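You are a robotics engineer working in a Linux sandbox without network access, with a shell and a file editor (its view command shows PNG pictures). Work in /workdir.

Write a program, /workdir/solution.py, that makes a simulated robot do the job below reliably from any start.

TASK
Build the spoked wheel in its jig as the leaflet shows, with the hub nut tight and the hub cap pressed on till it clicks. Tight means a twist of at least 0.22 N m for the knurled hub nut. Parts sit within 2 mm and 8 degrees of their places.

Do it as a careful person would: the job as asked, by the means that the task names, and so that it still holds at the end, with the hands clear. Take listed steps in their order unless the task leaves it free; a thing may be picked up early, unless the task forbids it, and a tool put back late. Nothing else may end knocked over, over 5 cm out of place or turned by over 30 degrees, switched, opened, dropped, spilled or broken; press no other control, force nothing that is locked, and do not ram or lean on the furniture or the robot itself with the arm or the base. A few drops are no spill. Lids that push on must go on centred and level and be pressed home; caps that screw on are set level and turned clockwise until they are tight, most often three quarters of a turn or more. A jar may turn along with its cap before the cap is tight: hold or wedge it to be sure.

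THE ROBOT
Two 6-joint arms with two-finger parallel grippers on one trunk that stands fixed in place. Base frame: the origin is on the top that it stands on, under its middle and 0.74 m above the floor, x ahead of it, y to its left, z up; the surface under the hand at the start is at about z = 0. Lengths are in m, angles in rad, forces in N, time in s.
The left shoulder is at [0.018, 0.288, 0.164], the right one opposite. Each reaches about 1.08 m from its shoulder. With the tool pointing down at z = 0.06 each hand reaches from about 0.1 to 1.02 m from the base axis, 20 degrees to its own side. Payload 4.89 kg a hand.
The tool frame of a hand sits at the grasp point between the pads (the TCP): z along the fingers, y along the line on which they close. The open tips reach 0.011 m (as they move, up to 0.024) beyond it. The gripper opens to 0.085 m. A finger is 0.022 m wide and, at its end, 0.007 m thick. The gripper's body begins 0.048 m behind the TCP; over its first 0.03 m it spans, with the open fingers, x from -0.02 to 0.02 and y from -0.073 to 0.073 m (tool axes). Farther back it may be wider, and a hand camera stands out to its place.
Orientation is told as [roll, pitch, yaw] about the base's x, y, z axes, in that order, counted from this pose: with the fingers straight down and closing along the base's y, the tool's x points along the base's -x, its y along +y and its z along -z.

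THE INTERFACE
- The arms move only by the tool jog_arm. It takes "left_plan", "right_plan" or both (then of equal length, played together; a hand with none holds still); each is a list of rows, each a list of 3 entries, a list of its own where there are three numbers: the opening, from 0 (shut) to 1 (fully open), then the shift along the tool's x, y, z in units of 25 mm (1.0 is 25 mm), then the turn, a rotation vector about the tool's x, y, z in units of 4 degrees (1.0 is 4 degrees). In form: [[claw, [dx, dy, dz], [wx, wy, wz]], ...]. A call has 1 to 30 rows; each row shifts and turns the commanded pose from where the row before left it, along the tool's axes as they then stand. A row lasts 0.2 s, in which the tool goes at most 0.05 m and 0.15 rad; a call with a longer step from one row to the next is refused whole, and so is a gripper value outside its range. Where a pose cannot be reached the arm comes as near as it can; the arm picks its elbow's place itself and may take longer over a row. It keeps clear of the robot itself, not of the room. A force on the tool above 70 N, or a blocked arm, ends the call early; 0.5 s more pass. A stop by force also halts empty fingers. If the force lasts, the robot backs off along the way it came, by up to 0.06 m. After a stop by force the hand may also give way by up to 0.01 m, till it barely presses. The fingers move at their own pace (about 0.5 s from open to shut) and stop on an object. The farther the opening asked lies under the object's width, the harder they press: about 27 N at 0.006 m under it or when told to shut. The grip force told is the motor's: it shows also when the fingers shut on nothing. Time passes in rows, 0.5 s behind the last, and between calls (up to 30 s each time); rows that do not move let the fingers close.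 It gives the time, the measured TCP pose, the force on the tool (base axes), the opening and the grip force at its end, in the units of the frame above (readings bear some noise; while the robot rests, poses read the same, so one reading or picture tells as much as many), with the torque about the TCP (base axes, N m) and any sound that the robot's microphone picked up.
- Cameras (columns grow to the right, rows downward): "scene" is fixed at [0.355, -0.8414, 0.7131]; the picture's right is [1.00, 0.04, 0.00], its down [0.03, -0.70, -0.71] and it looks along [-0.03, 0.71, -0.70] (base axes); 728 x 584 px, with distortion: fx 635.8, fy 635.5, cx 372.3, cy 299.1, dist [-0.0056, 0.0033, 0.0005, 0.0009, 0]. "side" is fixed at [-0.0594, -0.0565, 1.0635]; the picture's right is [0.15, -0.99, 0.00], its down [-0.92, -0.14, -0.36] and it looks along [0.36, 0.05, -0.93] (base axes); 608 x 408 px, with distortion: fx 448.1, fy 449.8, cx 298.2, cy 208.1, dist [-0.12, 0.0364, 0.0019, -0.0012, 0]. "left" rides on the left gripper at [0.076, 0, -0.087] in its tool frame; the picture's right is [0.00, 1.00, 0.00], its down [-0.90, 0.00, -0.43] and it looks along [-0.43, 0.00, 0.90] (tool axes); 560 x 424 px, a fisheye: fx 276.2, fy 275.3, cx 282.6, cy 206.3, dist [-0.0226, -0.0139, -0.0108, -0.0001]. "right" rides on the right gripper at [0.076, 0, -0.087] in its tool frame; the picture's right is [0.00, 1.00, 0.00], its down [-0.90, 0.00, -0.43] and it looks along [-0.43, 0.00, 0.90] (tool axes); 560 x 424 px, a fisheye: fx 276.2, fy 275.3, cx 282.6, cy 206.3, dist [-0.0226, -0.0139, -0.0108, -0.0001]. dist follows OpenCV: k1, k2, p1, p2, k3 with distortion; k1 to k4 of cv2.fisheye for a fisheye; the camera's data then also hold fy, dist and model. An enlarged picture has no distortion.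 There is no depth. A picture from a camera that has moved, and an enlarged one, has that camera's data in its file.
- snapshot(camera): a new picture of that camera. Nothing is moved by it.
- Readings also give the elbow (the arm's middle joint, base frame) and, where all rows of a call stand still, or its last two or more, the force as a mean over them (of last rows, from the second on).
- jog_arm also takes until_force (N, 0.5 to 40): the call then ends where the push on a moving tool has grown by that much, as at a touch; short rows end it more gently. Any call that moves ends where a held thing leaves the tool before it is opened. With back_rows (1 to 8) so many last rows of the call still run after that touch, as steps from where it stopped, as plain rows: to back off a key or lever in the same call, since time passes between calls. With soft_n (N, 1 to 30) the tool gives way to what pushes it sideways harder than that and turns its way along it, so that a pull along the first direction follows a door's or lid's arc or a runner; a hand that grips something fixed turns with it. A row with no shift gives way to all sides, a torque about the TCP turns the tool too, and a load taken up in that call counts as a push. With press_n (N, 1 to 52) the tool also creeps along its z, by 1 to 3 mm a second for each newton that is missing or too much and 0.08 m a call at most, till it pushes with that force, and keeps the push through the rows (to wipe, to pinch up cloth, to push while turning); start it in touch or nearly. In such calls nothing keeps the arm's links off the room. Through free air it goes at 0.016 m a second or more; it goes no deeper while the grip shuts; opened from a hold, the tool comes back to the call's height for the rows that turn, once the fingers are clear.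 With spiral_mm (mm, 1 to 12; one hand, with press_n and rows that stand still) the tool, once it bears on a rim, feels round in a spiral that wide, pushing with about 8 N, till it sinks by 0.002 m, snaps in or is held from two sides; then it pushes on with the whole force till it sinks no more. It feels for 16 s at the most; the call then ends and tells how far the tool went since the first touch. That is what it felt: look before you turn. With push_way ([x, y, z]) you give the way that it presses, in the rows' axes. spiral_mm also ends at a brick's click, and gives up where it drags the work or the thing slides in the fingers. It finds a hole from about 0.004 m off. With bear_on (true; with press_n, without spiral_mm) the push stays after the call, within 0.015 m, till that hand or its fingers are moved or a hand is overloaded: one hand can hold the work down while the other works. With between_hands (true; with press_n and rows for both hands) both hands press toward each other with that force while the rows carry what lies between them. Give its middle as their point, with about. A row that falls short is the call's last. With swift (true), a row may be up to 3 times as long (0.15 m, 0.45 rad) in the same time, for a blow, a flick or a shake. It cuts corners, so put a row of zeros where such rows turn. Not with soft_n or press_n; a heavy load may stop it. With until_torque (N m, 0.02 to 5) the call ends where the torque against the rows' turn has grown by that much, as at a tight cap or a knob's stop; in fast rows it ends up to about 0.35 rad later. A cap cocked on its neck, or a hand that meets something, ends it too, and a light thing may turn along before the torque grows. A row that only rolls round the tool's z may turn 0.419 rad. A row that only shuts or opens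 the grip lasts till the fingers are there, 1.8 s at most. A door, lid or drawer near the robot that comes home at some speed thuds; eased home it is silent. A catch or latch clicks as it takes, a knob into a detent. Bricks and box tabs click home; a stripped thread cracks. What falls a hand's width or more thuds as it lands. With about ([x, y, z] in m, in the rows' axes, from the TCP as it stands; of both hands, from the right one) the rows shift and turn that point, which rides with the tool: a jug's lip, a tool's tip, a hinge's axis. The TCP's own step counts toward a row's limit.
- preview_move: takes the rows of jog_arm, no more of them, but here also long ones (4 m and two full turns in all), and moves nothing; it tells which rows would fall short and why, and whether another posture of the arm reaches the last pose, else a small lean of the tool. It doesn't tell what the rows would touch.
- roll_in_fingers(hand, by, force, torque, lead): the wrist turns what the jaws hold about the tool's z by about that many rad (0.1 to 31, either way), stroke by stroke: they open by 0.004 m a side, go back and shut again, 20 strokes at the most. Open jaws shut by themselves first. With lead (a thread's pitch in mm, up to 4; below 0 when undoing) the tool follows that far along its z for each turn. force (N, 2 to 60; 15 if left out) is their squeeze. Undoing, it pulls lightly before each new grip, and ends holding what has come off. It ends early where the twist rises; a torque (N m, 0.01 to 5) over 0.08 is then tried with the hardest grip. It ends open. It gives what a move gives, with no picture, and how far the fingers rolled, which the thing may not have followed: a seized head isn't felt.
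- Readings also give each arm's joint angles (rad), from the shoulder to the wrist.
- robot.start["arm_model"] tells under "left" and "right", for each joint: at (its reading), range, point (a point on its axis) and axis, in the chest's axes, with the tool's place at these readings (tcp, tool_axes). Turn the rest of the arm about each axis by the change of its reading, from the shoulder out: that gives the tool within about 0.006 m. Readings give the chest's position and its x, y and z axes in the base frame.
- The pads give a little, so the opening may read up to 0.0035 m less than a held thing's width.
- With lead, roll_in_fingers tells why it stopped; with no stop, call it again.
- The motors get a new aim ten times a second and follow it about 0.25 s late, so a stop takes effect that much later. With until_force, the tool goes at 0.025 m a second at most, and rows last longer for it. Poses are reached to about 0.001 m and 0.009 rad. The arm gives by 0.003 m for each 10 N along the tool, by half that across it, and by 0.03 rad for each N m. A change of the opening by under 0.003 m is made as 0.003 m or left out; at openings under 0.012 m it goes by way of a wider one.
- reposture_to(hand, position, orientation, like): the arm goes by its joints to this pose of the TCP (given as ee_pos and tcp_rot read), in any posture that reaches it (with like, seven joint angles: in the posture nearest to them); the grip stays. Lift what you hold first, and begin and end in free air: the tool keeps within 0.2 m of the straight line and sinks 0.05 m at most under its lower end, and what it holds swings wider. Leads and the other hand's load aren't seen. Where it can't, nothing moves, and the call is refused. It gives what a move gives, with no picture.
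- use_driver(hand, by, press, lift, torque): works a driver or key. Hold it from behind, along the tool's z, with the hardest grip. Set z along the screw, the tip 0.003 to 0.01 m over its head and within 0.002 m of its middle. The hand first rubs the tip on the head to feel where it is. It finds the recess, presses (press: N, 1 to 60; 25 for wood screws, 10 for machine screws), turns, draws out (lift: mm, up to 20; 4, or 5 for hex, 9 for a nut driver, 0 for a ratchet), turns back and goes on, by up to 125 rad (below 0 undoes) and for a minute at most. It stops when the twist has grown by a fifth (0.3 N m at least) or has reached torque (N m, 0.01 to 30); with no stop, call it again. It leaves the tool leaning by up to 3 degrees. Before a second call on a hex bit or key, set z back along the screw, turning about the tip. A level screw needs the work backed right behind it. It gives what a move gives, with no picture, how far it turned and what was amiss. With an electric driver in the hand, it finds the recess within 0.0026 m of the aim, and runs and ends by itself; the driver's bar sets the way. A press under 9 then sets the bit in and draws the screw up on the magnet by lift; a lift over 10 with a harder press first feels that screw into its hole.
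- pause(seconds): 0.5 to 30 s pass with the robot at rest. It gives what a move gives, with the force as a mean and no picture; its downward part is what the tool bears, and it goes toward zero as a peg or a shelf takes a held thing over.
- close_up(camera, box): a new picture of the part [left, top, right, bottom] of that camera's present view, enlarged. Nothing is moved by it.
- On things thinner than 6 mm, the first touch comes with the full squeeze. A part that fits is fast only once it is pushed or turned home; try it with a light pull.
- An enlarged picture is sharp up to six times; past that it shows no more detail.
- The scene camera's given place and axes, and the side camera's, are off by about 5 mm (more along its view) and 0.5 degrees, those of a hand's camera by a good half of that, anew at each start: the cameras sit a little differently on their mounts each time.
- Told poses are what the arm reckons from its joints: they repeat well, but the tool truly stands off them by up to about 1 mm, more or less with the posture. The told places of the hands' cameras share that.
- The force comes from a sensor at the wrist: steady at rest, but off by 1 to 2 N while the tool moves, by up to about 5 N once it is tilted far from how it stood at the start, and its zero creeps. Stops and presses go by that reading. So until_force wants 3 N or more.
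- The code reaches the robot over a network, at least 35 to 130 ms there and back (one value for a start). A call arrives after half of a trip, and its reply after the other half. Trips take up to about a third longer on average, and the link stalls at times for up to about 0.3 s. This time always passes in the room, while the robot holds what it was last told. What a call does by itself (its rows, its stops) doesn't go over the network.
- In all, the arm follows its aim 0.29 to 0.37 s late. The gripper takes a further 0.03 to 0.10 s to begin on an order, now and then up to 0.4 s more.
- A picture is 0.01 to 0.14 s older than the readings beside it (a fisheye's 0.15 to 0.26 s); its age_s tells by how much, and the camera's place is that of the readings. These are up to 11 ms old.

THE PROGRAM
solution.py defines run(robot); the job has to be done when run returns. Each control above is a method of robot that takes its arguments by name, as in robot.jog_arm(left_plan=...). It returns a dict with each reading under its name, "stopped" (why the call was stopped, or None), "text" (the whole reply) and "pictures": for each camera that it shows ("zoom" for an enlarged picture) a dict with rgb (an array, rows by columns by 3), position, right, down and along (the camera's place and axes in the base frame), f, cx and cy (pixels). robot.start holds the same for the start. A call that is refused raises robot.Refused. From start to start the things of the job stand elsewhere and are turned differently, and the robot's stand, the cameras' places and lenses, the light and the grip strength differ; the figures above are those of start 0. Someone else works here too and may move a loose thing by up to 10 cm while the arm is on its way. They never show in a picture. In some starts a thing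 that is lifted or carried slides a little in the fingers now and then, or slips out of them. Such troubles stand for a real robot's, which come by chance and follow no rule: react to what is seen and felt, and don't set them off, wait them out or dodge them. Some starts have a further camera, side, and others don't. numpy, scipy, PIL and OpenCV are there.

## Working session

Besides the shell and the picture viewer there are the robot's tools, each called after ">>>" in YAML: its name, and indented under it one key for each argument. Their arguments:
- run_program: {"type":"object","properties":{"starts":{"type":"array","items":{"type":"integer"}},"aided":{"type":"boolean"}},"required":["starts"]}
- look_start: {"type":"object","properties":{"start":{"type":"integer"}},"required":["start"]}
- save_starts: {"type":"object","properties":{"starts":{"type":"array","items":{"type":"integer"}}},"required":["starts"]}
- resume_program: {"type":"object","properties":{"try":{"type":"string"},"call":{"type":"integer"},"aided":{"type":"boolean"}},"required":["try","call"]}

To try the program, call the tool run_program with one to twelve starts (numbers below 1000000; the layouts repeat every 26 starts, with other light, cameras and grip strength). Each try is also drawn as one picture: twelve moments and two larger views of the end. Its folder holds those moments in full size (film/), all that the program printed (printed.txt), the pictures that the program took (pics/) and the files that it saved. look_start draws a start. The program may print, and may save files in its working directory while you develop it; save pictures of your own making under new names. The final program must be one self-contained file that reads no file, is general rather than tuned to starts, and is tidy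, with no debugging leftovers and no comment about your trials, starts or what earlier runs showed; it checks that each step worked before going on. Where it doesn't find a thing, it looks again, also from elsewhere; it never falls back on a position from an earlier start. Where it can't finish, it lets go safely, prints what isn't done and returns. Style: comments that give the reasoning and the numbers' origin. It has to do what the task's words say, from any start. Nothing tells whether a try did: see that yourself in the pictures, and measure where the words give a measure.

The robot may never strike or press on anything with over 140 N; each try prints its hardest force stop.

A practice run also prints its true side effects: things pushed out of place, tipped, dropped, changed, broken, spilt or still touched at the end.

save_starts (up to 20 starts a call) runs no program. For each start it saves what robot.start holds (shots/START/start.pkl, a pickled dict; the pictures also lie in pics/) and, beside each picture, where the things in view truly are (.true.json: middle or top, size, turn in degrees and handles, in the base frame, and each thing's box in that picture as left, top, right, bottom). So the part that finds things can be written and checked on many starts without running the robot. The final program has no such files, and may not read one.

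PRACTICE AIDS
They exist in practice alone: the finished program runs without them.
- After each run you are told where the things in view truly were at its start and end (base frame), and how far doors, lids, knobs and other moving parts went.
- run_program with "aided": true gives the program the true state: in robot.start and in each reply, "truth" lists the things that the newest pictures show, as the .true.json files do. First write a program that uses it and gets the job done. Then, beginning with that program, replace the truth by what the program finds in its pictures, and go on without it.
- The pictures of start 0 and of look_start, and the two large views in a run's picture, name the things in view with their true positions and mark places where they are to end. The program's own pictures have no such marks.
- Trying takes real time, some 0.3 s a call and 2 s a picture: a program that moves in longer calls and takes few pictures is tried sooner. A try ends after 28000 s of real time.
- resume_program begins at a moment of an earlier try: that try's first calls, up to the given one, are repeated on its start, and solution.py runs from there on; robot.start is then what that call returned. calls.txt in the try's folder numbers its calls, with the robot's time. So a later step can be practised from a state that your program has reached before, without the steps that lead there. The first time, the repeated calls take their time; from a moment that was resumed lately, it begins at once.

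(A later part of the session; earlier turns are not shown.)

>>> run_program:
  starts: [0,1,4,8,10,11,13,14,17,21,23,24]

```text
start 0: the program ran to its end; ended at 929 s after 658 calls; force stops 0; side effects: none; picture: runs/021_start0/film.png
truly, at the start (base frame, m): wheel hub middle [0.377, 0.173, 0.031], turned -96.0 degrees; slotted hub ring middle [0.611, 0.22, 0.008], turned 10.0 degrees; hub cover middle [0.415, -0.219, 0.005], turned -125.0 degrees; steel spoke middle [0.191, 0.275, 0.022], turned 22.0 degrees; steel spoke middle [0.207, 0.239, 0.022], turned 23.0 degrees; steel spoke middle [0.222, 0.203, 0.022], turned 24.0 degrees; steel spoke middle [0.238, 0.168, 0.022], turned 25.0 degrees; steel spoke middle [0.254, 0.132, 0.022], turned 24.0 degrees; steel spoke middle [0.273, -0.184, 0.022], turned -1.0 degrees; steel spoke middle [0.272, -0.223, 0.022], turned -2.0 degrees; steel spoke middle [0.27, -0.262, 0.022], turned -4.0 degrees; steel spoke middle [0.269, -0.301, 0.022], turned -2.0 degrees; steel spoke middle [0.267, -0.34, 0.022], turned -1.0 degrees; flanged axle bush middle [0.467, -0.079, 0.018], turned 24.0 degrees; knurled hub nut middle [0.198, -0.4, 0.006], turned 85.0 degrees; domed hub cap middle [0.071, -0.286, 0.012], turned -167.0 degrees
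truly, at the end (base frame, m): wheel hub middle [0.306, -0.035, 0.046], turned -92.0 degrees; slotted hub ring middle [0.306, -0.035, 0.04], turned 17.0 degrees; hub cover middle [0.306, -0.035, 0.052], turned -104.0 degrees; steel spoke middle [0.257, -0.07, 0.029], turned -144.0 degrees; steel spoke middle [0.287, -0.092, 0.046], turned -107.0 degrees; steel spoke middle [0.355, 0.0, 0.046], turned 36.0 degrees; steel spoke middle [0.324, -0.092, 0.029], turned -72.0 degrees; steel spoke middle [0.325, 0.023, 0.029], turned 73.0 degrees; steel spoke middle [0.355, -0.071, 0.046], turned -35.0 degrees; steel spoke middle [0.257, 0.002, 0.029], turned 144.0 degrees; steel spoke middle [0.367, -0.035, 0.029], turned 1.0 degrees; steel spoke middle [0.246, -0.034, 0.046], turned -180.0 degrees; steel spoke middle [0.288, 0.023, 0.046], turned 108.0 degrees; flanged axle bush middle [0.307, -0.035, 0.067], turned 29.0 degrees; knurled hub nut middle [0.306, -0.035, 0.062], turned 88.0 degrees; domed hub cap middle [0.306, -0.035, 0.081], turned -144.0 degrees
324 ring: the ring slipped out of the fingers
540 upper spoke 5: the spoke lies askew in its seat
785 twist 0.007:0.06 0.025:0.00 0.043:0.03 0.043:0.05 0.054:0.14 0.070:0.36
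929 END left 0 cpu 74

start 1: the program ran to its end; ended at 830 s after 488 calls; force stops 0; side effects: none; picture: runs/021_start1/film.png
truly, at the start (base frame, m): wheel hub middle [0.07, 0.201, 0.031], turned -33.0 degrees; slotted hub ring middle [0.402, 0.253, 0.008], turned 67.0 degrees; hub cover middle [0.37, -0.206, 0.005], turned -13.0 degrees; steel spoke middle [0.224, 0.324, 0.022], turned 3.0 degrees; steel spoke middle [0.227, 0.286, 0.022], turned 3.0 degrees; steel spoke middle [0.23, 0.247, 0.022], turned 5.0 degrees; steel spoke middle [0.232, 0.208, 0.022], turned 6.0 degrees; steel spoke middle [0.235, 0.169, 0.022], turned 4.0 degrees; steel spoke middle [0.192, -0.234, 0.022], turned 9.0 degrees; steel spoke middle [0.198, -0.273, 0.022], turned 8.0 degrees; steel spoke middle [0.203, -0.311, 0.022], turned 7.0 degrees; steel spoke middle [0.209, -0.35, 0.022], turned 8.0 degrees; steel spoke middle [0.215, -0.389, 0.022], turned 9.0 degrees; flanged axle bush middle [0.301, -0.481, 0.018], turned 175.0 degrees; knurled hub nut middle [0.499, -0.336, 0.006], turned -139.0 degrees; domed hub cap middle [0.378, -0.406, 0.012], turned 116.0 degrees
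truly, at the end (base frame, m): wheel hub middle [0.306, -0.035, 0.046], turned -94.0 degrees; slotted hub ring middle [0.306, -0.035, 0.04], turned 88.0 degrees; hub cover middle [0.306, -0.034, 0.052], turned -17.0 degrees; steel spoke middle [0.257, 0.001, 0.029], turned 145.0 degrees; steel spoke middle [0.256, -0.07, 0.029], turned -142.0 degrees; steel spoke middle [0.324, -0.093, 0.029], turned -70.0 degrees; steel spoke middle [0.325, 0.022, 0.029], turned 73.0 degrees; steel spoke middle [0.366, -0.036, 0.029], turned 1.0 degrees; steel spoke middle [0.246, -0.035, 0.046], turned -179.0 degrees; steel spoke middle [0.287, 0.022, 0.046], turned 109.0 degrees; steel spoke middle [0.355, 0.001, 0.046], turned 37.0 degrees; steel spoke middle [0.355, -0.071, 0.046], turned -34.0 degrees; steel spoke middle [0.287, -0.093, 0.046], turned -106.0 degrees; flanged axle bush middle [0.306, -0.035, 0.067], turned -178.0 degrees; knurled hub nut middle [0.306, -0.035, 0.062], turned -162.0 degrees; domed hub cap middle [0.306, -0.035, 0.081], turned 138.0 degrees
701 twist 0.005:0.14 0.021:0.37
830 END left 0 cpu 71

start 4: the program ran to its end; ended at 911 s after 546 calls; force stops 0; side effects: none; picture: runs/021_start4/film.png
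truly, at the start (base frame, m): wheel hub middle [0.584, 0.314, 0.031], turned -152.0 degrees; slotted hub ring middle [0.489, 0.173, 0.008], turned 27.0 degrees; hub cover middle [0.388, -0.221, 0.005], turned -31.0 degrees; steel spoke middle [0.286, 0.31, 0.022], turned 13.0 degrees; steel spoke middle [0.295, 0.272, 0.022], turned 13.0 degrees; steel spoke middle [0.305, 0.235, 0.022], turned 15.0 degrees; steel spoke middle [0.314, 0.197, 0.022], turned 16.0 degrees; steel spoke middle [0.324, 0.159, 0.022], turned 14.0 degrees; steel spoke middle [0.259, -0.223, 0.022], turned 1.0 degrees; steel spoke middle [0.259, -0.262, 0.022], turned -1.0 degrees; steel spoke middle [0.259, -0.301, 0.022], turned -2.0 degrees; steel spoke middle [0.259, -0.34, 0.022], turned -1.0 degrees; steel spoke middle [0.259, -0.379, 0.022], turned 1.0 degrees; flanged axle bush middle [0.412, -0.311, 0.018], turned 77.0 degrees; knurled hub nut middle [0.052, -0.295, 0.006], turned 79.0 degrees; domed hub cap middle [0.442, -0.417, 0.012], turned 31.0 degrees
truly, at the end (base frame, m): wheel hub middle [0.306, -0.035, 0.046], turned 122.0 degrees; slotted hub ring middle [0.306, -0.035, 0.04], turned 18.0 degrees; hub cover middle [0.306, -0.035, 0.052], turned -33.0 degrees; steel spoke middle [0.257, 0.001, 0.029], turned 145.0 degrees; steel spoke middle [0.366, -0.036, 0.029], turned 1.0 degrees; steel spoke middle [0.256, -0.07, 0.029], turned -143.0 degrees; steel spoke middle [0.324, -0.093, 0.029], turned -71.0 degrees; steel spoke middle [0.325, 0.023, 0.029], turned 73.0 degrees; steel spoke middle [0.353, 0.001, 0.046], turned 37.0 degrees; steel spoke middle [0.245, -0.036, 0.046], turned -180.0 degrees; steel spoke middle [0.287, -0.093, 0.046], turned -108.0 degrees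; steel spoke middle [0.354, -0.07, 0.046], turned -35.0 degrees; steel spoke middle [0.287, 0.022, 0.046], turned 109.0 degrees; flanged axle bush middle [0.306, -0.035, 0.067], turned 77.0 degrees; knurled hub nut middle [0.306, -0.035, 0.062], turned 108.0 degrees; domed hub cap middle [0.306, -0.035, 0.081], turned 98.0 degrees
467 upper spoke 3: the spoke lies askew in its seat
582 nut: the nut slipped out of the fingers
788 twist 0.013:-0.03 0.021:0.05 0.033:0.17 0.042:0.31
911 END left 0 cpu 71

start 8: the program ran to its end; ended at 837 s after 533 calls; force stops 0; side effects: none; picture: runs/021_start8/film.png
truly, at the start (base frame, m): wheel hub middle [0.117, 0.29, 0.031], turned 59.0 degrees; slotted hub ring middle [0.374, 0.278, 0.008], turned 53.0 degrees; hub cover middle [0.572, -0.261, 0.005], turned 15.0 degrees; steel spoke middle [0.246, 0.272, 0.022], turned 2.0 degrees; steel spoke middle [0.249, 0.233, 0.022], turned 2.0 degrees; steel spoke middle [0.251, 0.194, 0.022], turned 4.0 degrees; steel spoke middle [0.254, 0.155, 0.022], turned 5.0 degrees; steel spoke middle [0.256, 0.116, 0.022], turned 4.0 degrees; steel spoke middle [0.261, -0.208, 0.022], turned 0.0 degrees; steel spoke middle [0.26, -0.247, 0.022], turned -2.0 degrees; steel spoke middle [0.26, -0.286, 0.022], turned -3.0 degrees; steel spoke middle [0.259, -0.325, 0.022], turned -2.0 degrees; steel spoke middle [0.258, -0.363, 0.022], turned 0.0 degrees; flanged axle bush middle [0.184, -0.427, 0.018], turned 124.0 degrees; knurled hub nut middle [0.155, -0.231, 0.006], turned -21.0 degrees; domed hub cap middle [0.362, -0.261, 0.012], turned -70.0 degrees
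truly, at the end (base frame, m): wheel hub middle [0.307, -0.035, 0.046], turned -19.0 degrees; slotted hub ring middle [0.307, -0.035, 0.04], turned 16.0 degrees; hub cover middle [0.307, -0.034, 0.052], turned 57.0 degrees; steel spoke middle [0.258, -0.07, 0.029], turned -144.0 degrees; steel spoke middle [0.356, 0.001, 0.046], turned 37.0 degrees; steel spoke middle [0.325, -0.092, 0.029], turned -72.0 degrees; steel spoke middle [0.258, 0.001, 0.029], turned 144.0 degrees; steel spoke middle [0.288, 0.024, 0.046], turned 109.0 degrees; steel spoke middle [0.325, 0.023, 0.029], turned 73.0 degrees; steel spoke middle [0.367, -0.035, 0.029], turned 1.0 degrees; steel spoke middle [0.246, -0.034, 0.046], turned -180.0 degrees; steel spoke middle [0.355, -0.071, 0.046], turned -36.0 degrees; steel spoke middle [0.287, -0.092, 0.046], turned -108.0 degrees; flanged axle bush middle [0.307, -0.035, 0.067], turned 147.0 degrees; knurled hub nut middle [0.307, -0.035, 0.062], turned -14.0 degrees; domed hub cap middle [0.307, -0.035, 0.081], turned -69.0 degrees
455 cover: the fingers did not close on the cover
457 cover: the cover is not where it was seen
717 twist 0.013:0.03 0.025:0.04 0.035:0.01 0.044:0.14 0.055:0.23 0.072:0.29
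837 END left 0 cpu 69

start 10: the program ran to its end; ended at 783 s after 470 calls; force stops 0; side effects: none; picture: runs/021_start10/film.png
truly, at the start (base frame, m): wheel hub middle [0.311, 0.359, 0.031], turned 27.0 degrees; slotted hub ring middle [0.364, 0.141, 0.008], turned 161.0 degrees; hub cover middle [0.076, -0.276, 0.005], turned 176.0 degrees; steel spoke middle [0.252, 0.28, 0.022], turned -10.0 degrees; steel spoke middle [0.246, 0.241, 0.022], turned -10.0 degrees; steel spoke middle [0.24, 0.202, 0.022], turned -8.0 degrees; steel spoke middle [0.234, 0.164, 0.022], turned -7.0 degrees; steel spoke middle [0.228, 0.125, 0.022], turned -8.0 degrees; steel spoke middle [0.258, -0.271, 0.022], turned 5.0 degrees; steel spoke middle [0.261, -0.309, 0.022], turned 3.0 degrees; steel spoke middle [0.263, -0.348, 0.022], turned 2.0 degrees; steel spoke middle [0.265, -0.387, 0.022], turned 3.0 degrees; steel spoke middle [0.267, -0.426, 0.022], turned 5.0 degrees; flanged axle bush middle [0.504, -0.395, 0.018], turned -98.0 degrees; knurled hub nut middle [0.354, -0.281, 0.006], turned -1.0 degrees; domed hub cap middle [0.37, -0.458, 0.012], turned 84.0 degrees
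truly, at the end (base frame, m): wheel hub middle [0.306, -0.085, 0.046], turned -22.0 degrees; slotted hub ring middle [0.306, -0.085, 0.04], turned 159.0 degrees; hub cover middle [0.306, -0.085, 0.052], turned -165.0 degrees; steel spoke middle [0.258, -0.049, 0.029], turned 145.0 degrees; steel spoke middle [0.257, -0.12, 0.029], turned -143.0 degrees; steel spoke middle [0.324, -0.143, 0.029], turned -72.0 degrees; steel spoke middle [0.367, -0.086, 0.029], turned 1.0 degrees; steel spoke middle [0.326, -0.028, 0.029], turned 73.0 degrees; steel spoke middle [0.354, -0.121, 0.046], turned -35.0 degrees; steel spoke middle [0.286, -0.142, 0.046], turned -107.0 degrees; steel spoke middle [0.356, -0.05, 0.046], turned 37.0 degrees; steel spoke middle [0.246, -0.084, 0.046], turned -179.0 degrees; steel spoke middle [0.288, -0.027, 0.046], turned 108.0 degrees; flanged axle bush middle [0.306, -0.085, 0.067], turned -53.0 degrees; knurled hub nut middle [0.306, -0.085, 0.062], turned -22.0 degrees; domed hub cap middle [0.306, -0.085, 0.081], turned 152.0 degrees
662 twist 0.009:0.06 0.025:0.03 0.030:0.13 0.041:0.30
783 END left 0 cpu 65

start 11: the program ran to its end; ended at 635 s after 694 calls; force stops 0; side effects: none; picture: runs/021_start11/film.png
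truly, at the start (base frame, m): wheel hub middle [0.187, 0.401, 0.031], turned -13.0 degrees; slotted hub ring middle [0.463, 0.276, 0.008], turned -67.0 degrees; hub cover middle [0.551, -0.388, 0.005], turned -77.0 degrees; steel spoke middle [0.127, 0.291, 0.022], turned 30.0 degrees; steel spoke middle [0.147, 0.257, 0.022], turned 30.0 degrees; steel spoke middle [0.168, 0.224, 0.022], turned 32.0 degrees; steel spoke middle [0.188, 0.191, 0.022], turned 33.0 degrees; steel spoke middle [0.208, 0.157, 0.022], turned 32.0 degrees; steel spoke middle [0.264, -0.254, 0.022], turned -4.0 degrees; steel spoke middle [0.26, -0.292, 0.022], turned -6.0 degrees; steel spoke middle [0.256, -0.331, 0.022], turned -7.0 degrees; steel spoke middle [0.253, -0.37, 0.022], turned -6.0 degrees; steel spoke middle [0.249, -0.409, 0.022], turned -4.0 degrees; flanged axle bush middle [0.141, -0.245, 0.018], turned -139.0 degrees; knurled hub nut middle [0.376, -0.468, 0.006], turned -111.0 degrees; domed hub cap middle [0.293, -0.489, 0.012], turned 49.0 degrees
truly, at the end (base frame, m): wheel hub middle [0.306, -0.035, 0.046], turned -89.0 degrees; slotted hub ring middle [0.306, -0.035, 0.04], turned -126.0 degrees; hub cover middle [0.551, -0.388, 0.005], turned -77.0 degrees; steel spoke middle [0.127, 0.291, 0.022], turned 30.0 degrees; steel spoke middle [0.366, -0.034, 0.029], turned 0.0 degrees; steel spoke middle [0.324, 0.022, 0.029], turned 72.0 degrees; steel spoke middle [0.259, -0.071, 0.029], turned -142.0 degrees; steel spoke middle [0.257, -0.001, 0.029], turned 145.0 degrees; steel spoke middle [0.337, -0.06, 0.017], turned 71.0 degrees; steel spoke middle [0.326, -0.093, 0.029], turned -71.0 degrees; steel spoke middle [0.355, 0.001, 0.046], turned 36.0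 degrees; steel spoke middle [0.247, -0.036, 0.046], turned -179.0 degrees; steel spoke middle [0.287, 0.022, 0.046], turned 108.0 degrees; flanged axle bush middle [0.141, -0.245, 0.018], turned -139.0 degrees; knurled hub nut middle [0.376, -0.468, 0.006], turned -111.0 degrees; domed hub cap middle [0.293, -0.489, 0.012], turned 49.0 degrees
127 lower spoke 1: the spoke slipped out of the fingers
133 lower spoke 1: the spoke seems to lie where no hand can get at it
225 lower spoke 3: the spoke is not where it was seen
276 lower spoke 4: the spoke is not where it was seen
330 lower spoke 5: the spoke is not where it was seen
338 lower spoke 5: the spoke seems to lie where no hand can get at it
484 ring: the ring lies askew in its seat
600 upper spoke 4: the spoke seems to lie where no hand can get at it
620 upper spoke 4: the spoke is not where it was seen
627 upper spoke 4: the spoke seems to lie where no hand can get at it
627 Not done: upper spoke 4, upper spoke 5, cover, nut, bush, cap
635 END left 6 cpu 102

start 13: the program ran to its end; ended at 385 s after 255 calls; force stops 0; side effects: none; picture: runs/021_start13/film.png
truly, at the start (base frame, m): wheel hub middle [0.356, 0.279, 0.031], turned -166.0 degrees; slotted hub ring middle [0.193, 0.428, 0.008], turned 0.0 degrees; hub cover middle [0.316, -0.471, 0.005], turned 7.0 degrees; steel spoke middle [0.153, 0.284, 0.022], turned -24.0 degrees; steel spoke middle [0.138, 0.248, 0.022], turned -24.0 degrees; steel spoke middle [0.122, 0.212, 0.022], turned -23.0 degrees; steel spoke middle [0.107, 0.176, 0.022], turned -22.0 degrees; steel spoke middle [0.092, 0.14, 0.022], turned -23.0 degrees; steel spoke middle [0.23, -0.192, 0.022], turned 0.0 degrees; steel spoke middle [0.229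, -0.231, 0.022], turned -2.0 degrees; steel spoke middle [0.228, -0.27, 0.022], turned -3.0 degrees; steel spoke middle [0.227, -0.308, 0.022], turned -2.0 degrees; steel spoke middle [0.225, -0.347, 0.022], turned -1.0 degrees; flanged axle bush middle [0.45, -0.008, 0.018], turned 166.0 degrees; knurled hub nut middle [0.406, -0.249, 0.006], turned 109.0 degrees; domed hub cap middle [0.426, -0.349, 0.012], turned 36.0 degrees
truly, at the end (base frame, m): wheel hub middle [0.306, -0.035, 0.046], turned -162.0 degrees; slotted hub ring middle [0.307, -0.035, 0.04], turned -54.0 degrees; hub cover middle [0.316, -0.471, 0.005], turned 7.0 degrees; steel spoke middle [0.258, 0.001, 0.029], turned 144.0 degrees; steel spoke middle [0.257, -0.07, 0.029], turned -144.0 degrees; steel spoke middle [0.324, -0.092, 0.029], turned -72.0 degrees; steel spoke middle [0.325, 0.022, 0.029], turned 72.0 degrees; steel spoke middle [0.092, 0.14, 0.022], turned -23.0 degrees; steel spoke middle [0.366, -0.035, 0.029], turned 0.0 degrees; steel spoke middle [0.229, -0.231, 0.022], turned -2.0 degrees; steel spoke middle [0.228, -0.27, 0.022], turned -3.0 degrees; steel spoke middle [0.227, -0.308, 0.022], turned -2.0 degrees; steel spoke middle [0.225, -0.347, 0.022], turned -1.0 degrees; flanged axle bush middle [0.45, -0.008, 0.018], turned 166.0 degrees; knurled hub nut middle [0.406, -0.249, 0.006], turned 109.0 degrees; domed hub cap middle [0.426, -0.349, 0.012], turned 36.0 degrees
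96 hub: the fingers did not close on the hub
97 hub: the hub is not where it was seen
376 upper spoke 1: the left arm was stopped: stopped in row 14 (left hand): the arm was blocked (forearm on something outside); the commanded pose is now the measured one
378 upper spoke 1: the left arm was stopped: stopped in row 3 (left hand): the arm was blocked (forearm on something outside); the commanded pose is now the measured one
380 upper spoke 1: the left arm was stopped: stopped in row 3 (left hand): the arm was blocked (forearm on something outside); the commanded pose is now the measured one
380 Not done: upper spoke 1, upper spoke 2, upper spoke 3, upper spoke 4, upper spoke 5, cover, nut, bush, cap
385 END left 9 cpu 65

start 14: the program ran to its end; ended at 286 s after 175 calls; force stops 0; side effects: none; picture: runs/021_start14/film.png
truly, at the start (base frame, m): wheel hub middle [0.301, 0.236, 0.031], turned 3.0 degrees; slotted hub ring middle [0.369, 0.12, 0.008], turned -29.0 degrees; hub cover middle [-0.01, -0.202, 0.005], turned 132.0 degrees; steel spoke middle [0.142, 0.253, 0.022], turned -4.0 degrees; steel spoke middle [0.14, 0.214, 0.022], turned -4.0 degrees; steel spoke middle [0.138, 0.175, 0.022], turned -3.0 degrees; steel spoke middle [0.136, 0.136, 0.022], turned -2.0 degrees; steel spoke middle [0.133, 0.097, 0.022], turned -3.0 degrees; steel spoke middle [0.215, -0.259, 0.022], turned -1.0 degrees; steel spoke middle [0.214, -0.298, 0.022], turned -2.0 degrees; steel spoke middle [0.213, -0.337, 0.022], turned -3.0 degrees; steel spoke middle [0.212, -0.376, 0.022], turned -2.0 degrees; steel spoke middle [0.21, -0.415, 0.022], turned -1.0 degrees; flanged axle bush middle [0.404, -0.367, 0.018], turned -136.0 degrees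; knurled hub nut middle [0.214, -0.486, 0.006], turned -17.0 degrees; domed hub cap middle [0.34, -0.284, 0.012], turned -154.0 degrees
truly, at the end (base frame, m): wheel hub middle [0.256, -0.085, 0.046], turned -18.0 degrees; slotted hub ring middle [0.369, 0.12, 0.008], turned -29.0 degrees; hub cover middle [-0.01, -0.202, 0.005], turned 132.0 degrees; steel spoke middle [0.317, -0.085, 0.029], turned 1.0 degrees; steel spoke middle [0.275, -0.028, 0.029], turned 72.0 degrees; steel spoke middle [0.207, -0.049, 0.029], turned 143.0 degrees; steel spoke middle [0.207, -0.12, 0.029], turned -144.0 degrees; steel spoke middle [0.133, 0.097, 0.022], turned -3.0 degrees; steel spoke middle [0.215, -0.259, 0.022], turned -1.0 degrees; steel spoke middle [0.214, -0.298, 0.022], turned -2.0 degrees; steel spoke middle [0.213, -0.337, 0.022], turned -3.0 degrees; steel spoke middle [0.212, -0.376, 0.022], turned -2.0 degrees; steel spoke middle [0.21, -0.415, 0.022], turned -1.0 degrees; flanged axle bush middle [0.404, -0.367, 0.018], turned -136.0 degrees; knurled hub nut middle [0.214, -0.486, 0.006], turned -17.0 degrees; domed hub cap middle [0.34, -0.284, 0.012], turned -154.0 degrees
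280 lower spoke 5: the left arm was stopped: stopped in row 6 (left hand): the arm was blocked (forearm on something outside); the commanded pose is now the measured one
281 lower spoke 5: the left arm was stopped: stopped in row 3 (left hand): the arm was blocked (forearm on something outside); the commanded pose is now the measured one
283 lower spoke 5: the left arm was stopped: stopped in row 2 (left hand): the arm was blocked (forearm on something outside); the commanded pose is now the measured one
283 Not done: lower spoke 5, ring, upper spoke 1, upper spoke 2, upper spoke 3, upper spoke 4, upper spoke 5, cover, nut, bush, cap
286 END left 11 cpu 48

start 17: the program ran to its end; ended at 754 s after 480 calls; force stops 0; side effects: none; picture: runs/021_start17/film.png
truly, at the start (base frame, m): wheel hub middle [0.395, 0.336, 0.031], turned -5.0 degrees; slotted hub ring middle [0.444, 0.173, 0.008], turned -1.0 degrees; hub cover middle [0.191, -0.481, 0.005], turned 27.0 degrees; steel spoke middle [0.201, 0.328, 0.022], turned 6.0 degrees; steel spoke middle [0.206, 0.289, 0.022], turned 6.0 degrees; steel spoke middle [0.21, 0.25, 0.022], turned 7.0 degrees; steel spoke middle [0.215, 0.211, 0.022], turned 8.0 degrees; steel spoke middle [0.22, 0.173, 0.022], turned 7.0 degrees; steel spoke middle [0.225, -0.204, 0.022], turned -18.0 degrees; steel spoke middle [0.213, -0.241, 0.022], turned -19.0 degrees; steel spoke middle [0.2, -0.278, 0.022], turned -20.0 degrees; steel spoke middle [0.187, -0.315, 0.022], turned -19.0 degrees; steel spoke middle [0.175, -0.352, 0.022], turned -18.0 degrees; flanged axle bush middle [0.434, -0.185, 0.018], turned -47.0 degrees; knurled hub nut middle [0.453, -0.337, 0.006], turned 39.0 degrees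; domed hub cap middle [0.526, -0.272, 0.012], turned 74.0 degrees
truly, at the end (base frame, m): wheel hub middle [0.306, -0.035, 0.046], turned -22.0 degrees; slotted hub ring middle [0.306, -0.034, 0.04], turned 15.0 degrees; hub cover middle [0.306, -0.034, 0.052], turned 45.0 degrees; steel spoke middle [0.367, -0.036, 0.029], turned 1.0 degrees; steel spoke middle [0.257, -0.069, 0.029], turned -143.0 degrees; steel spoke middle [0.324, -0.093, 0.029], turned -70.0 degrees; steel spoke middle [0.326, 0.023, 0.029], turned 73.0 degrees; steel spoke middle [0.258, 0.002, 0.029], turned 145.0 degrees; steel spoke middle [0.355, 0.001, 0.046], turned 37.0 degrees; steel spoke middle [0.287, -0.092, 0.046], turned -107.0 degrees; steel spoke middle [0.246, -0.034, 0.046], turned -179.0 degrees; steel spoke middle [0.288, 0.023, 0.046], turned 109.0 degrees; steel spoke middle [0.355, -0.07, 0.046], turned -35.0 degrees; flanged axle bush middle [0.306, -0.034, 0.067], turned -48.0 degrees; knurled hub nut middle [0.306, -0.035, 0.062], turned 21.0 degrees; domed hub cap middle [0.306, -0.035, 0.081], turned 73.0 degrees
665 twist 0.010:0.07 0.023:0.09 0.033:0.29
754 END left 0 cpu 67

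start 21: the program ran to its end; ended at 567 s after 1120 calls; force stops 0; side effects: none; picture: runs/021_start21/film.png
truly, at the start (base frame, m): wheel hub middle [0.321, 0.379, 0.031], turned 86.0 degrees; slotted hub ring middle [0.278, 0.244, 0.008], turned -155.0 degrees; hub cover middle [0.596, -0.203, 0.005], turned 49.0 degrees; steel spoke middle [0.098, 0.289, 0.022], turned 23.0 degrees; steel spoke middle [0.114, 0.254, 0.022], turned 23.0 degrees; steel spoke middle [0.13, 0.218, 0.022], turned 25.0 degrees; steel spoke middle [0.146, 0.183, 0.022], turned 26.0 degrees; steel spoke middle [0.162, 0.147, 0.022], turned 24.0 degrees; steel spoke middle [0.225, -0.213, 0.022], turned -10.0 degrees; steel spoke middle [0.217, -0.251, 0.022], turned -12.0 degrees; steel spoke middle [0.21, -0.29, 0.022], turned -13.0 degrees; steel spoke middle [0.202, -0.328, 0.022], turned -12.0 degrees; steel spoke middle [0.195, -0.366, 0.022], turned -10.0 degrees; flanged axle bush middle [0.319, -0.252, 0.018], turned 40.0 degrees; knurled hub nut middle [0.54, -0.357, 0.006], turned -102.0 degrees; domed hub cap middle [0.478, -0.391, 0.012], turned 85.0 degrees
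truly, at the end (base frame, m): wheel hub middle [0.306, -0.035, 0.046], turned 54.0 degrees; slotted hub ring middle [0.306, -0.035, 0.04], turned -125.0 degrees; hub cover middle [0.596, -0.203, 0.005], turned 49.0 degrees; steel spoke middle [0.098, 0.289, 0.022], turned 23.0 degrees; steel spoke middle [0.257, -0.071, 0.029], turned -144.0 degrees; steel spoke middle [0.325, -0.092, 0.029], turned -72.0 degrees; steel spoke middle [0.258, 0.0, 0.029], turned 144.0 degrees; steel spoke middle [0.325, 0.022, 0.029], turned 72.0 degrees; steel spoke middle [0.366, -0.035, 0.029], turned 0.0 degrees; steel spoke middle [0.354, 0.0, 0.046], turned 36.0 degrees; steel spoke middle [0.246, -0.035, 0.046], turned 180.0 degrees; steel spoke middle [0.287, 0.022, 0.046], turned 108.0 degrees; steel spoke middle [0.288, -0.092, 0.046], turned -109.0 degrees; flanged axle bush middle [0.319, -0.252, 0.018], turned 40.0 degrees; knurled hub nut middle [0.54, -0.357, 0.006], turned -102.0 degrees; domed hub cap middle [0.478, -0.391, 0.012], turned 85.0 degrees
273 upper spoke 1: the spoke seems to lie where no hand can get at it
494 upper spoke 5: the spoke seems to lie where no hand can get at it
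524 upper spoke 5: the spoke seems to lie where no hand can get at it
547 upper spoke 5: the spoke seems to lie where no hand can get at it
547 Not done: upper spoke 5, cover, nut, bush, cap
567 END left 5 cpu 98

start 23: the program ran to its end; ended at 507 s after 343 calls; force stops 0; side effects: none; picture: runs/021_start23/film.png
truly, at the start (base frame, m): wheel hub middle [0.327, 0.371, 0.031], turned 96.0 degrees; slotted hub ring middle [0.508, 0.244, 0.008], turned 98.0 degrees; hub cover middle [0.415, -0.201, 0.005], turned -103.0 degrees; steel spoke middle [0.216, 0.278, 0.022], turned 3.0 degrees; steel spoke middle [0.219, 0.239, 0.022], turned 3.0 degrees; steel spoke middle [0.222, 0.2, 0.022], turned 5.0 degrees; steel spoke middle [0.225, 0.162, 0.022], turned 6.0 degrees; steel spoke middle [0.228, 0.123, 0.022], turned 4.0 degrees; steel spoke middle [0.141, -0.197, 0.022], turned 25.0 degrees; steel spoke middle [0.157, -0.233, 0.022], turned 24.0 degrees; steel spoke middle [0.173, -0.268, 0.022], turned 23.0 degrees; steel spoke middle [0.189, -0.304, 0.022], turned 24.0 degrees; steel spoke middle [0.205, -0.339, 0.022], turned 25.0 degrees; flanged axle bush middle [0.369, -0.196, 0.009], turned 123.0 degrees; knurled hub nut middle [0.382, -0.391, 0.006], turned -138.0 degrees; domed hub cap middle [0.293, -0.432, 0.012], turned -83.0 degrees
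truly, at the end (base frame, m): wheel hub middle [0.306, -0.035, 0.046], turned 55.0 degrees; slotted hub ring middle [0.306, -0.036, 0.04], turned 91.0 degrees; hub cover middle [0.416, -0.201, 0.005], turned -103.0 degrees; steel spoke middle [0.257, -0.001, 0.029], turned 144.0 degrees; steel spoke middle [0.258, -0.071, 0.029], turned -144.0 degrees; steel spoke middle [0.326, -0.092, 0.029], turned -71.0 degrees; steel spoke middle [0.325, 0.022, 0.029], turned 72.0 degrees; steel spoke middle [0.366, -0.034, 0.029], turned 1.0 degrees; steel spoke middle [0.246, -0.036, 0.046], turned 180.0 degrees; steel spoke middle [0.287, 0.022, 0.046], turned 109.0 degrees; steel spoke middle [0.355, 0.001, 0.046], turned 37.0 degrees; steel spoke middle [0.355, -0.07, 0.046], turned -35.0 degrees; steel spoke middle [0.289, -0.092, 0.046], turned -108.0 degrees; flanged axle bush middle [0.369, -0.197, 0.009], turned 123.0 degrees; knurled hub nut middle [0.382, -0.391, 0.006], turned -138.0 degrees; domed hub cap middle [0.293, -0.432, 0.012], turned -83.0 degrees
486 cover: the fingers met something on their way to the cover
494 cover: the fingers met something on their way to the cover
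502 cover: the fingers met something on their way to the cover
502 Not done: cover, nut, bush, cap
507 END left 4 cpu 71

start 24: the program ran to its end; ended at 870 s after 509 calls; force stops 0; side effects: none; picture: runs/021_start24/film.png
truly, at the start (base frame, m): wheel hub middle [0.447, 0.277, 0.031], turned -85.0 degrees; slotted hub ring middle [0.406, 0.167, 0.008], turned 66.0 degrees; hub cover middle [0.588, -0.406, 0.005], turned -14.0 degrees; steel spoke middle [0.217, 0.235, 0.022], turned 35.0 degrees; steel spoke middle [0.24, 0.203, 0.022], turned 35.0 degrees; steel spoke middle [0.263, 0.172, 0.022], turned 37.0 degrees; steel spoke middle [0.286, 0.141, 0.022], turned 38.0 degrees; steel spoke middle [0.309, 0.109, 0.022], turned 37.0 degrees; steel spoke middle [0.246, -0.266, 0.022], turned 6.0 degrees; steel spoke middle [0.249, -0.305, 0.022], turned 5.0 degrees; steel spoke middle [0.253, -0.344, 0.022], turned 3.0 degrees; steel spoke middle [0.256, -0.383, 0.022], turned 5.0 degrees; steel spoke middle [0.259, -0.422, 0.022], turned 6.0 degrees; knurled hub nut middle [0.365, -0.529, 0.006], turned 95.0 degrees; domed hub cap middle [0.485, -0.377, 0.012], turned 107.0 degrees; leaflet middle [0.579, -0.09, 0.133], turned -88.0 degrees
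truly, at the end (base frame, m): wheel hub middle [0.306, -0.085, 0.046], turned -88.0 degrees; slotted hub ring middle [0.306, -0.086, 0.04], turned 91.0 degrees; hub cover middle [0.306, -0.085, 0.052], turned 31.0 degrees; steel spoke middle [0.257, -0.121, 0.029], turned -146.0 degrees; steel spoke middle [0.325, -0.143, 0.029], turned -74.0 degrees; steel spoke middle [0.257, -0.05, 0.029], turned 143.0 degrees; steel spoke middle [0.325, -0.028, 0.029], turned 72.0 degrees; steel spoke middle [0.366, -0.085, 0.029], turned -1.0 degrees; steel spoke middle [0.287, -0.142, 0.046], turned -110.0 degrees; steel spoke middle [0.354, -0.12, 0.046], turned -37.0 degrees; steel spoke middle [0.355, -0.05, 0.046], turned 36.0 degrees; steel spoke middle [0.246, -0.085, 0.046], turned 179.0 degrees; steel spoke middle [0.287, -0.028, 0.046], turned 108.0 degrees; knurled hub nut middle [0.306, -0.085, 0.062], turned 173.0 degrees; domed hub cap middle [0.306, -0.085, 0.081], turned 154.0 degrees; peg board middle [0.356, -0.37, 0.01], turned -90.0 degrees
403 upper spoke 3: the spoke lies askew in its seat
701 twist 0.016:0.06 0.023:0.11 0.038:0.11 0.043:0.10 0.059:0.12 0.075:0.18 0.077:0.23 0.096:0.28
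870 END left 0 cpu 75
```

```bash
cd /workdir; t(){ grep -m$5 -B$3 -A$4 "$2" runs/021_start$1/trace.txt | cut -c1-${6:-170}; echo; }; t 0 '!! ring' 3 9 1; t 4 '!! nut' 4 6 1; t 11 '!! lower spoke 1' 3 3 1 330; t 13 '!! hub' 4 0 1; t 13 '!! upper' 6 0 1;  t 21 '!! upper spoke 5' 2 0 1; t 23 '!! cover' 4 0 1; grep -c preview runs/021*/trace.txt | tr '\n' ' '; cat runs/021*/trace.txt | grep preview | sed 's/.*(//' | cut -c1-50 | sort | uniq -c | sort -rn | head -5
```

```text
 314.5     touch False [ 0.  -0.5 -0.2] F [ 0.5 -1.   0.4]
 318.4   took left [611.8 219.   21.7] yaw -60.0 tilt 0.0 None cost 0.4 op 0.0559 26.2
 323.6     * jog_arm 201 {} | stopped in row 22 (left hand): the held thing left the tool; the commanded pose is now the measured one | thud  [451.6 211.2 145.4] [0.6, -0
 323.6 !! ring: the ring slipped out of the fingers
 323.6 look_round 
 330.3 find_missing   0.3
 330.3   parts cover[ 413 -219    4] nut[ 196 -402    5] cap[  71 -286   10] bush[464 -80  18] spoke[ 270 -185   22] spoke[ 265 -341   22] spoke[ 267 -302   22] spoke[205
 330.3 do_step ring
 330.3 take ring [456.5 255.2  -0. ] yaw 57.5 tilt 0.0 ring
 336.0     #46 look_at ring [457.3 256.1   0. ] yaw 58.8 tilt 0.0 sup 0.93 
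 342.9     touch False [ 0.7 -0.2  0.1] F [ 0.4 -1.1  0.6]
 346.8   took left [457.3 256.1  21.7] yaw 0.0 tilt 0.0 None cost 0.1 op 0.0555 26.0
 350.7     #47 in_hand ring [339.2 -48.8 123. ] yaw 36.5 tilt 0.2 sup 0.87 

 570.4 take nut [  50.5 -296.9    0. ] yaw -0.0 tilt 0.0 nut
 574.4     #82 look_at nut [  52.  -295.9   -0. ] yaw 0.0 tilt 0.0 sup 0.84 
 578.6     touch False [ 0.1 -0.2 -0.3] F [-1.2  0.9  0.8]
 581.9     * jog_arm 392 {} | stopped in row 4 (left hand): the held thing left the tool; the commanded pose is now the measured one | None  [  55.8 -281.6  124.2] [-0.7,
 581.9 !! nut: the nut slipped out of the fingers
 581.9 look_round 
 581.9     preview fall short: row 17 (row 17: the arm would meet the other arm; short by 0.008 m and 0.0 rad; no clear posture reaches the last pose from here; it does 
 581.9     preview fall short: row 27 (row 27: the arm would meet the other arm; short by 0.008 m and 0.0 rad; no clear posture reaches the last pose from here; it does 
 581.9     preview fall short: row 19 (row 19: the arm would meet the other arm; short by 0.005 m and 0.122 rad; no clear posture reaches the last pose from here; it doe
 581.9     preview fall short: row 18 (row 18: the arm would meet the other arm; short by 0.007 m and 0.0 rad; no clear posture reaches the last pose from here; it does 
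 581.9     preview fall short: row 28 (row 28: the arm would meet the other arm; short by 0.009 m and 0.0 rad; no clear posture reaches the last pose from here; it does 

 121.2     touch False [0.5 0.3 0. ] F [-0.3  0.3 -0.2]
 124.4   took right [ 263.8 -253.    40.3] yaw -4.0 tilt 0.0 None cost 0.6 op 0.0099 28.8
 126.8     * jog_arm 68 {} | stopped in row 10 (right hand): the held thing left the tool; the commanded pose is now the measured one | thud  [342.1 -35.2 144.3] [-0.1, 0.2, 0.2] [0.01, -0.01, 0.0] 0.0019
 126.8 !! lower spoke 1: the spoke slipped out of the fingers
 126.8 look_round 
 133.1 find_missing   0.3
 133.1   parts ring[463 276   8] cover[ 551 -388    4] nut[ 376 -468    5] cap[ 291 -489   10] bush[ 140 -246   18] spoke[ 256 -331   22] spoke[ 253 -370   22] spoke[ 259 -292   22] spoke[207 157  22] spoke[187 190  22] spoke[ 249 -409   22] spoke[167 223  22] spoke[147 257  22] spoke[126 290  22] spoke[192 147  22]

  52.2 do_step hub
  52.2 take hub [354.8 278.4   0. ] yaw -1.3 tilt 0.0 hub
  85.6     #9 look_at hub [355.7 278.9  -0. ] yaw -3.9 tilt 0.0 sup 0.89 
  91.1     touch False [-0.1  0.3 -0.2] F [0.  0.  0.5]
  95.6 !! hub: the fingers did not close on the hub

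 362.3     #50 calibrate RIM [307.  -32.9  -1.5] yaw -0.1 tilt 0.0 sup 0.73 
 369.3     #51 calibrate RIM [305.  -36.7  -1.6] yaw -0.1 tilt 0.0 sup 0.75 
 371.6     #52 calibrate RIM [304.1 -36.5  -1.7] yaw -0.1 tilt 0.0 sup 0.84 
 371.6     #52 calibrate RIM [305.4 -34.6  -0. ] yaw -0.0 tilt 0.0 sup 0.76 
 371.6   mount [ 1.   2.5 -0.7] [-0.6 -1.3 -0.4]
 376.2     * jog_arm 247 {} | stopped in row 14 (left hand): the arm was blocked (forearm on something outside); the commanded pose is now the measured one | None  [146.8
 376.2 !! upper spoke 1: the left arm was stopped: stopped in row 14 (left hand): the arm was blocked (forearm on something outside); the commanded pose is now the measur

 494.4     preview fall short: row 21 (row 21: the arm would meet the other arm; short by 0.027 m and 0.0 rad; no clear posture reaches the last pose from here; it does 
 494.4     preview fall short: row 21 (row 21: the arm would meet the other arm; short by 0.027 m and 0.0 rad; no clear posture reaches the last pose from here; it does 
 494.4 !! upper spoke 5: the spoke seems to lie where no hand can get at it

 477.3 take cover [ 414.9 -201.8   -0. ] yaw -0.0 tilt 0.0 cover
 480.9     #73 look_at cover [ 415.6 -201.9    0. ] yaw -0.0 tilt 0.0 sup 0.71 
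 480.9     #73 look_at cover [ 415.6 -201.9    0. ] yaw -0.0 tilt 0.0 sup 0.70 
 484.6     touch True [ 0.5 -0.7  9. ] F [0.  0.6 2.6]
 486.0 !! cover: the fingers met something on their way to the cover

runs/021_start0/trace.txt:112 runs/021_start1/trace.txt:0 runs/021_start10/trace.txt:0 runs/021_start11/trace.txt:248 runs/021_start13/trace.txt:0 runs/021_start14/trace.txt:0 runs/021_start17/trace.txt:9 runs/021_start21/trace.txt:736 runs/021_start23/trace.txt:0 runs/021_start24/trace.txt:0 runs/021_start4/trace.txt:11 runs/021_start8/trace.txt:15     104 row 21: the arm would meet the other arm; short by
     91 row 22: the arm would meet the other arm; short by
     88 row 27: the arm would meet the other arm; short by
     70 row 23: the arm would meet the other arm; short by
     68 row 26: the arm would meet the other arm; short by
```

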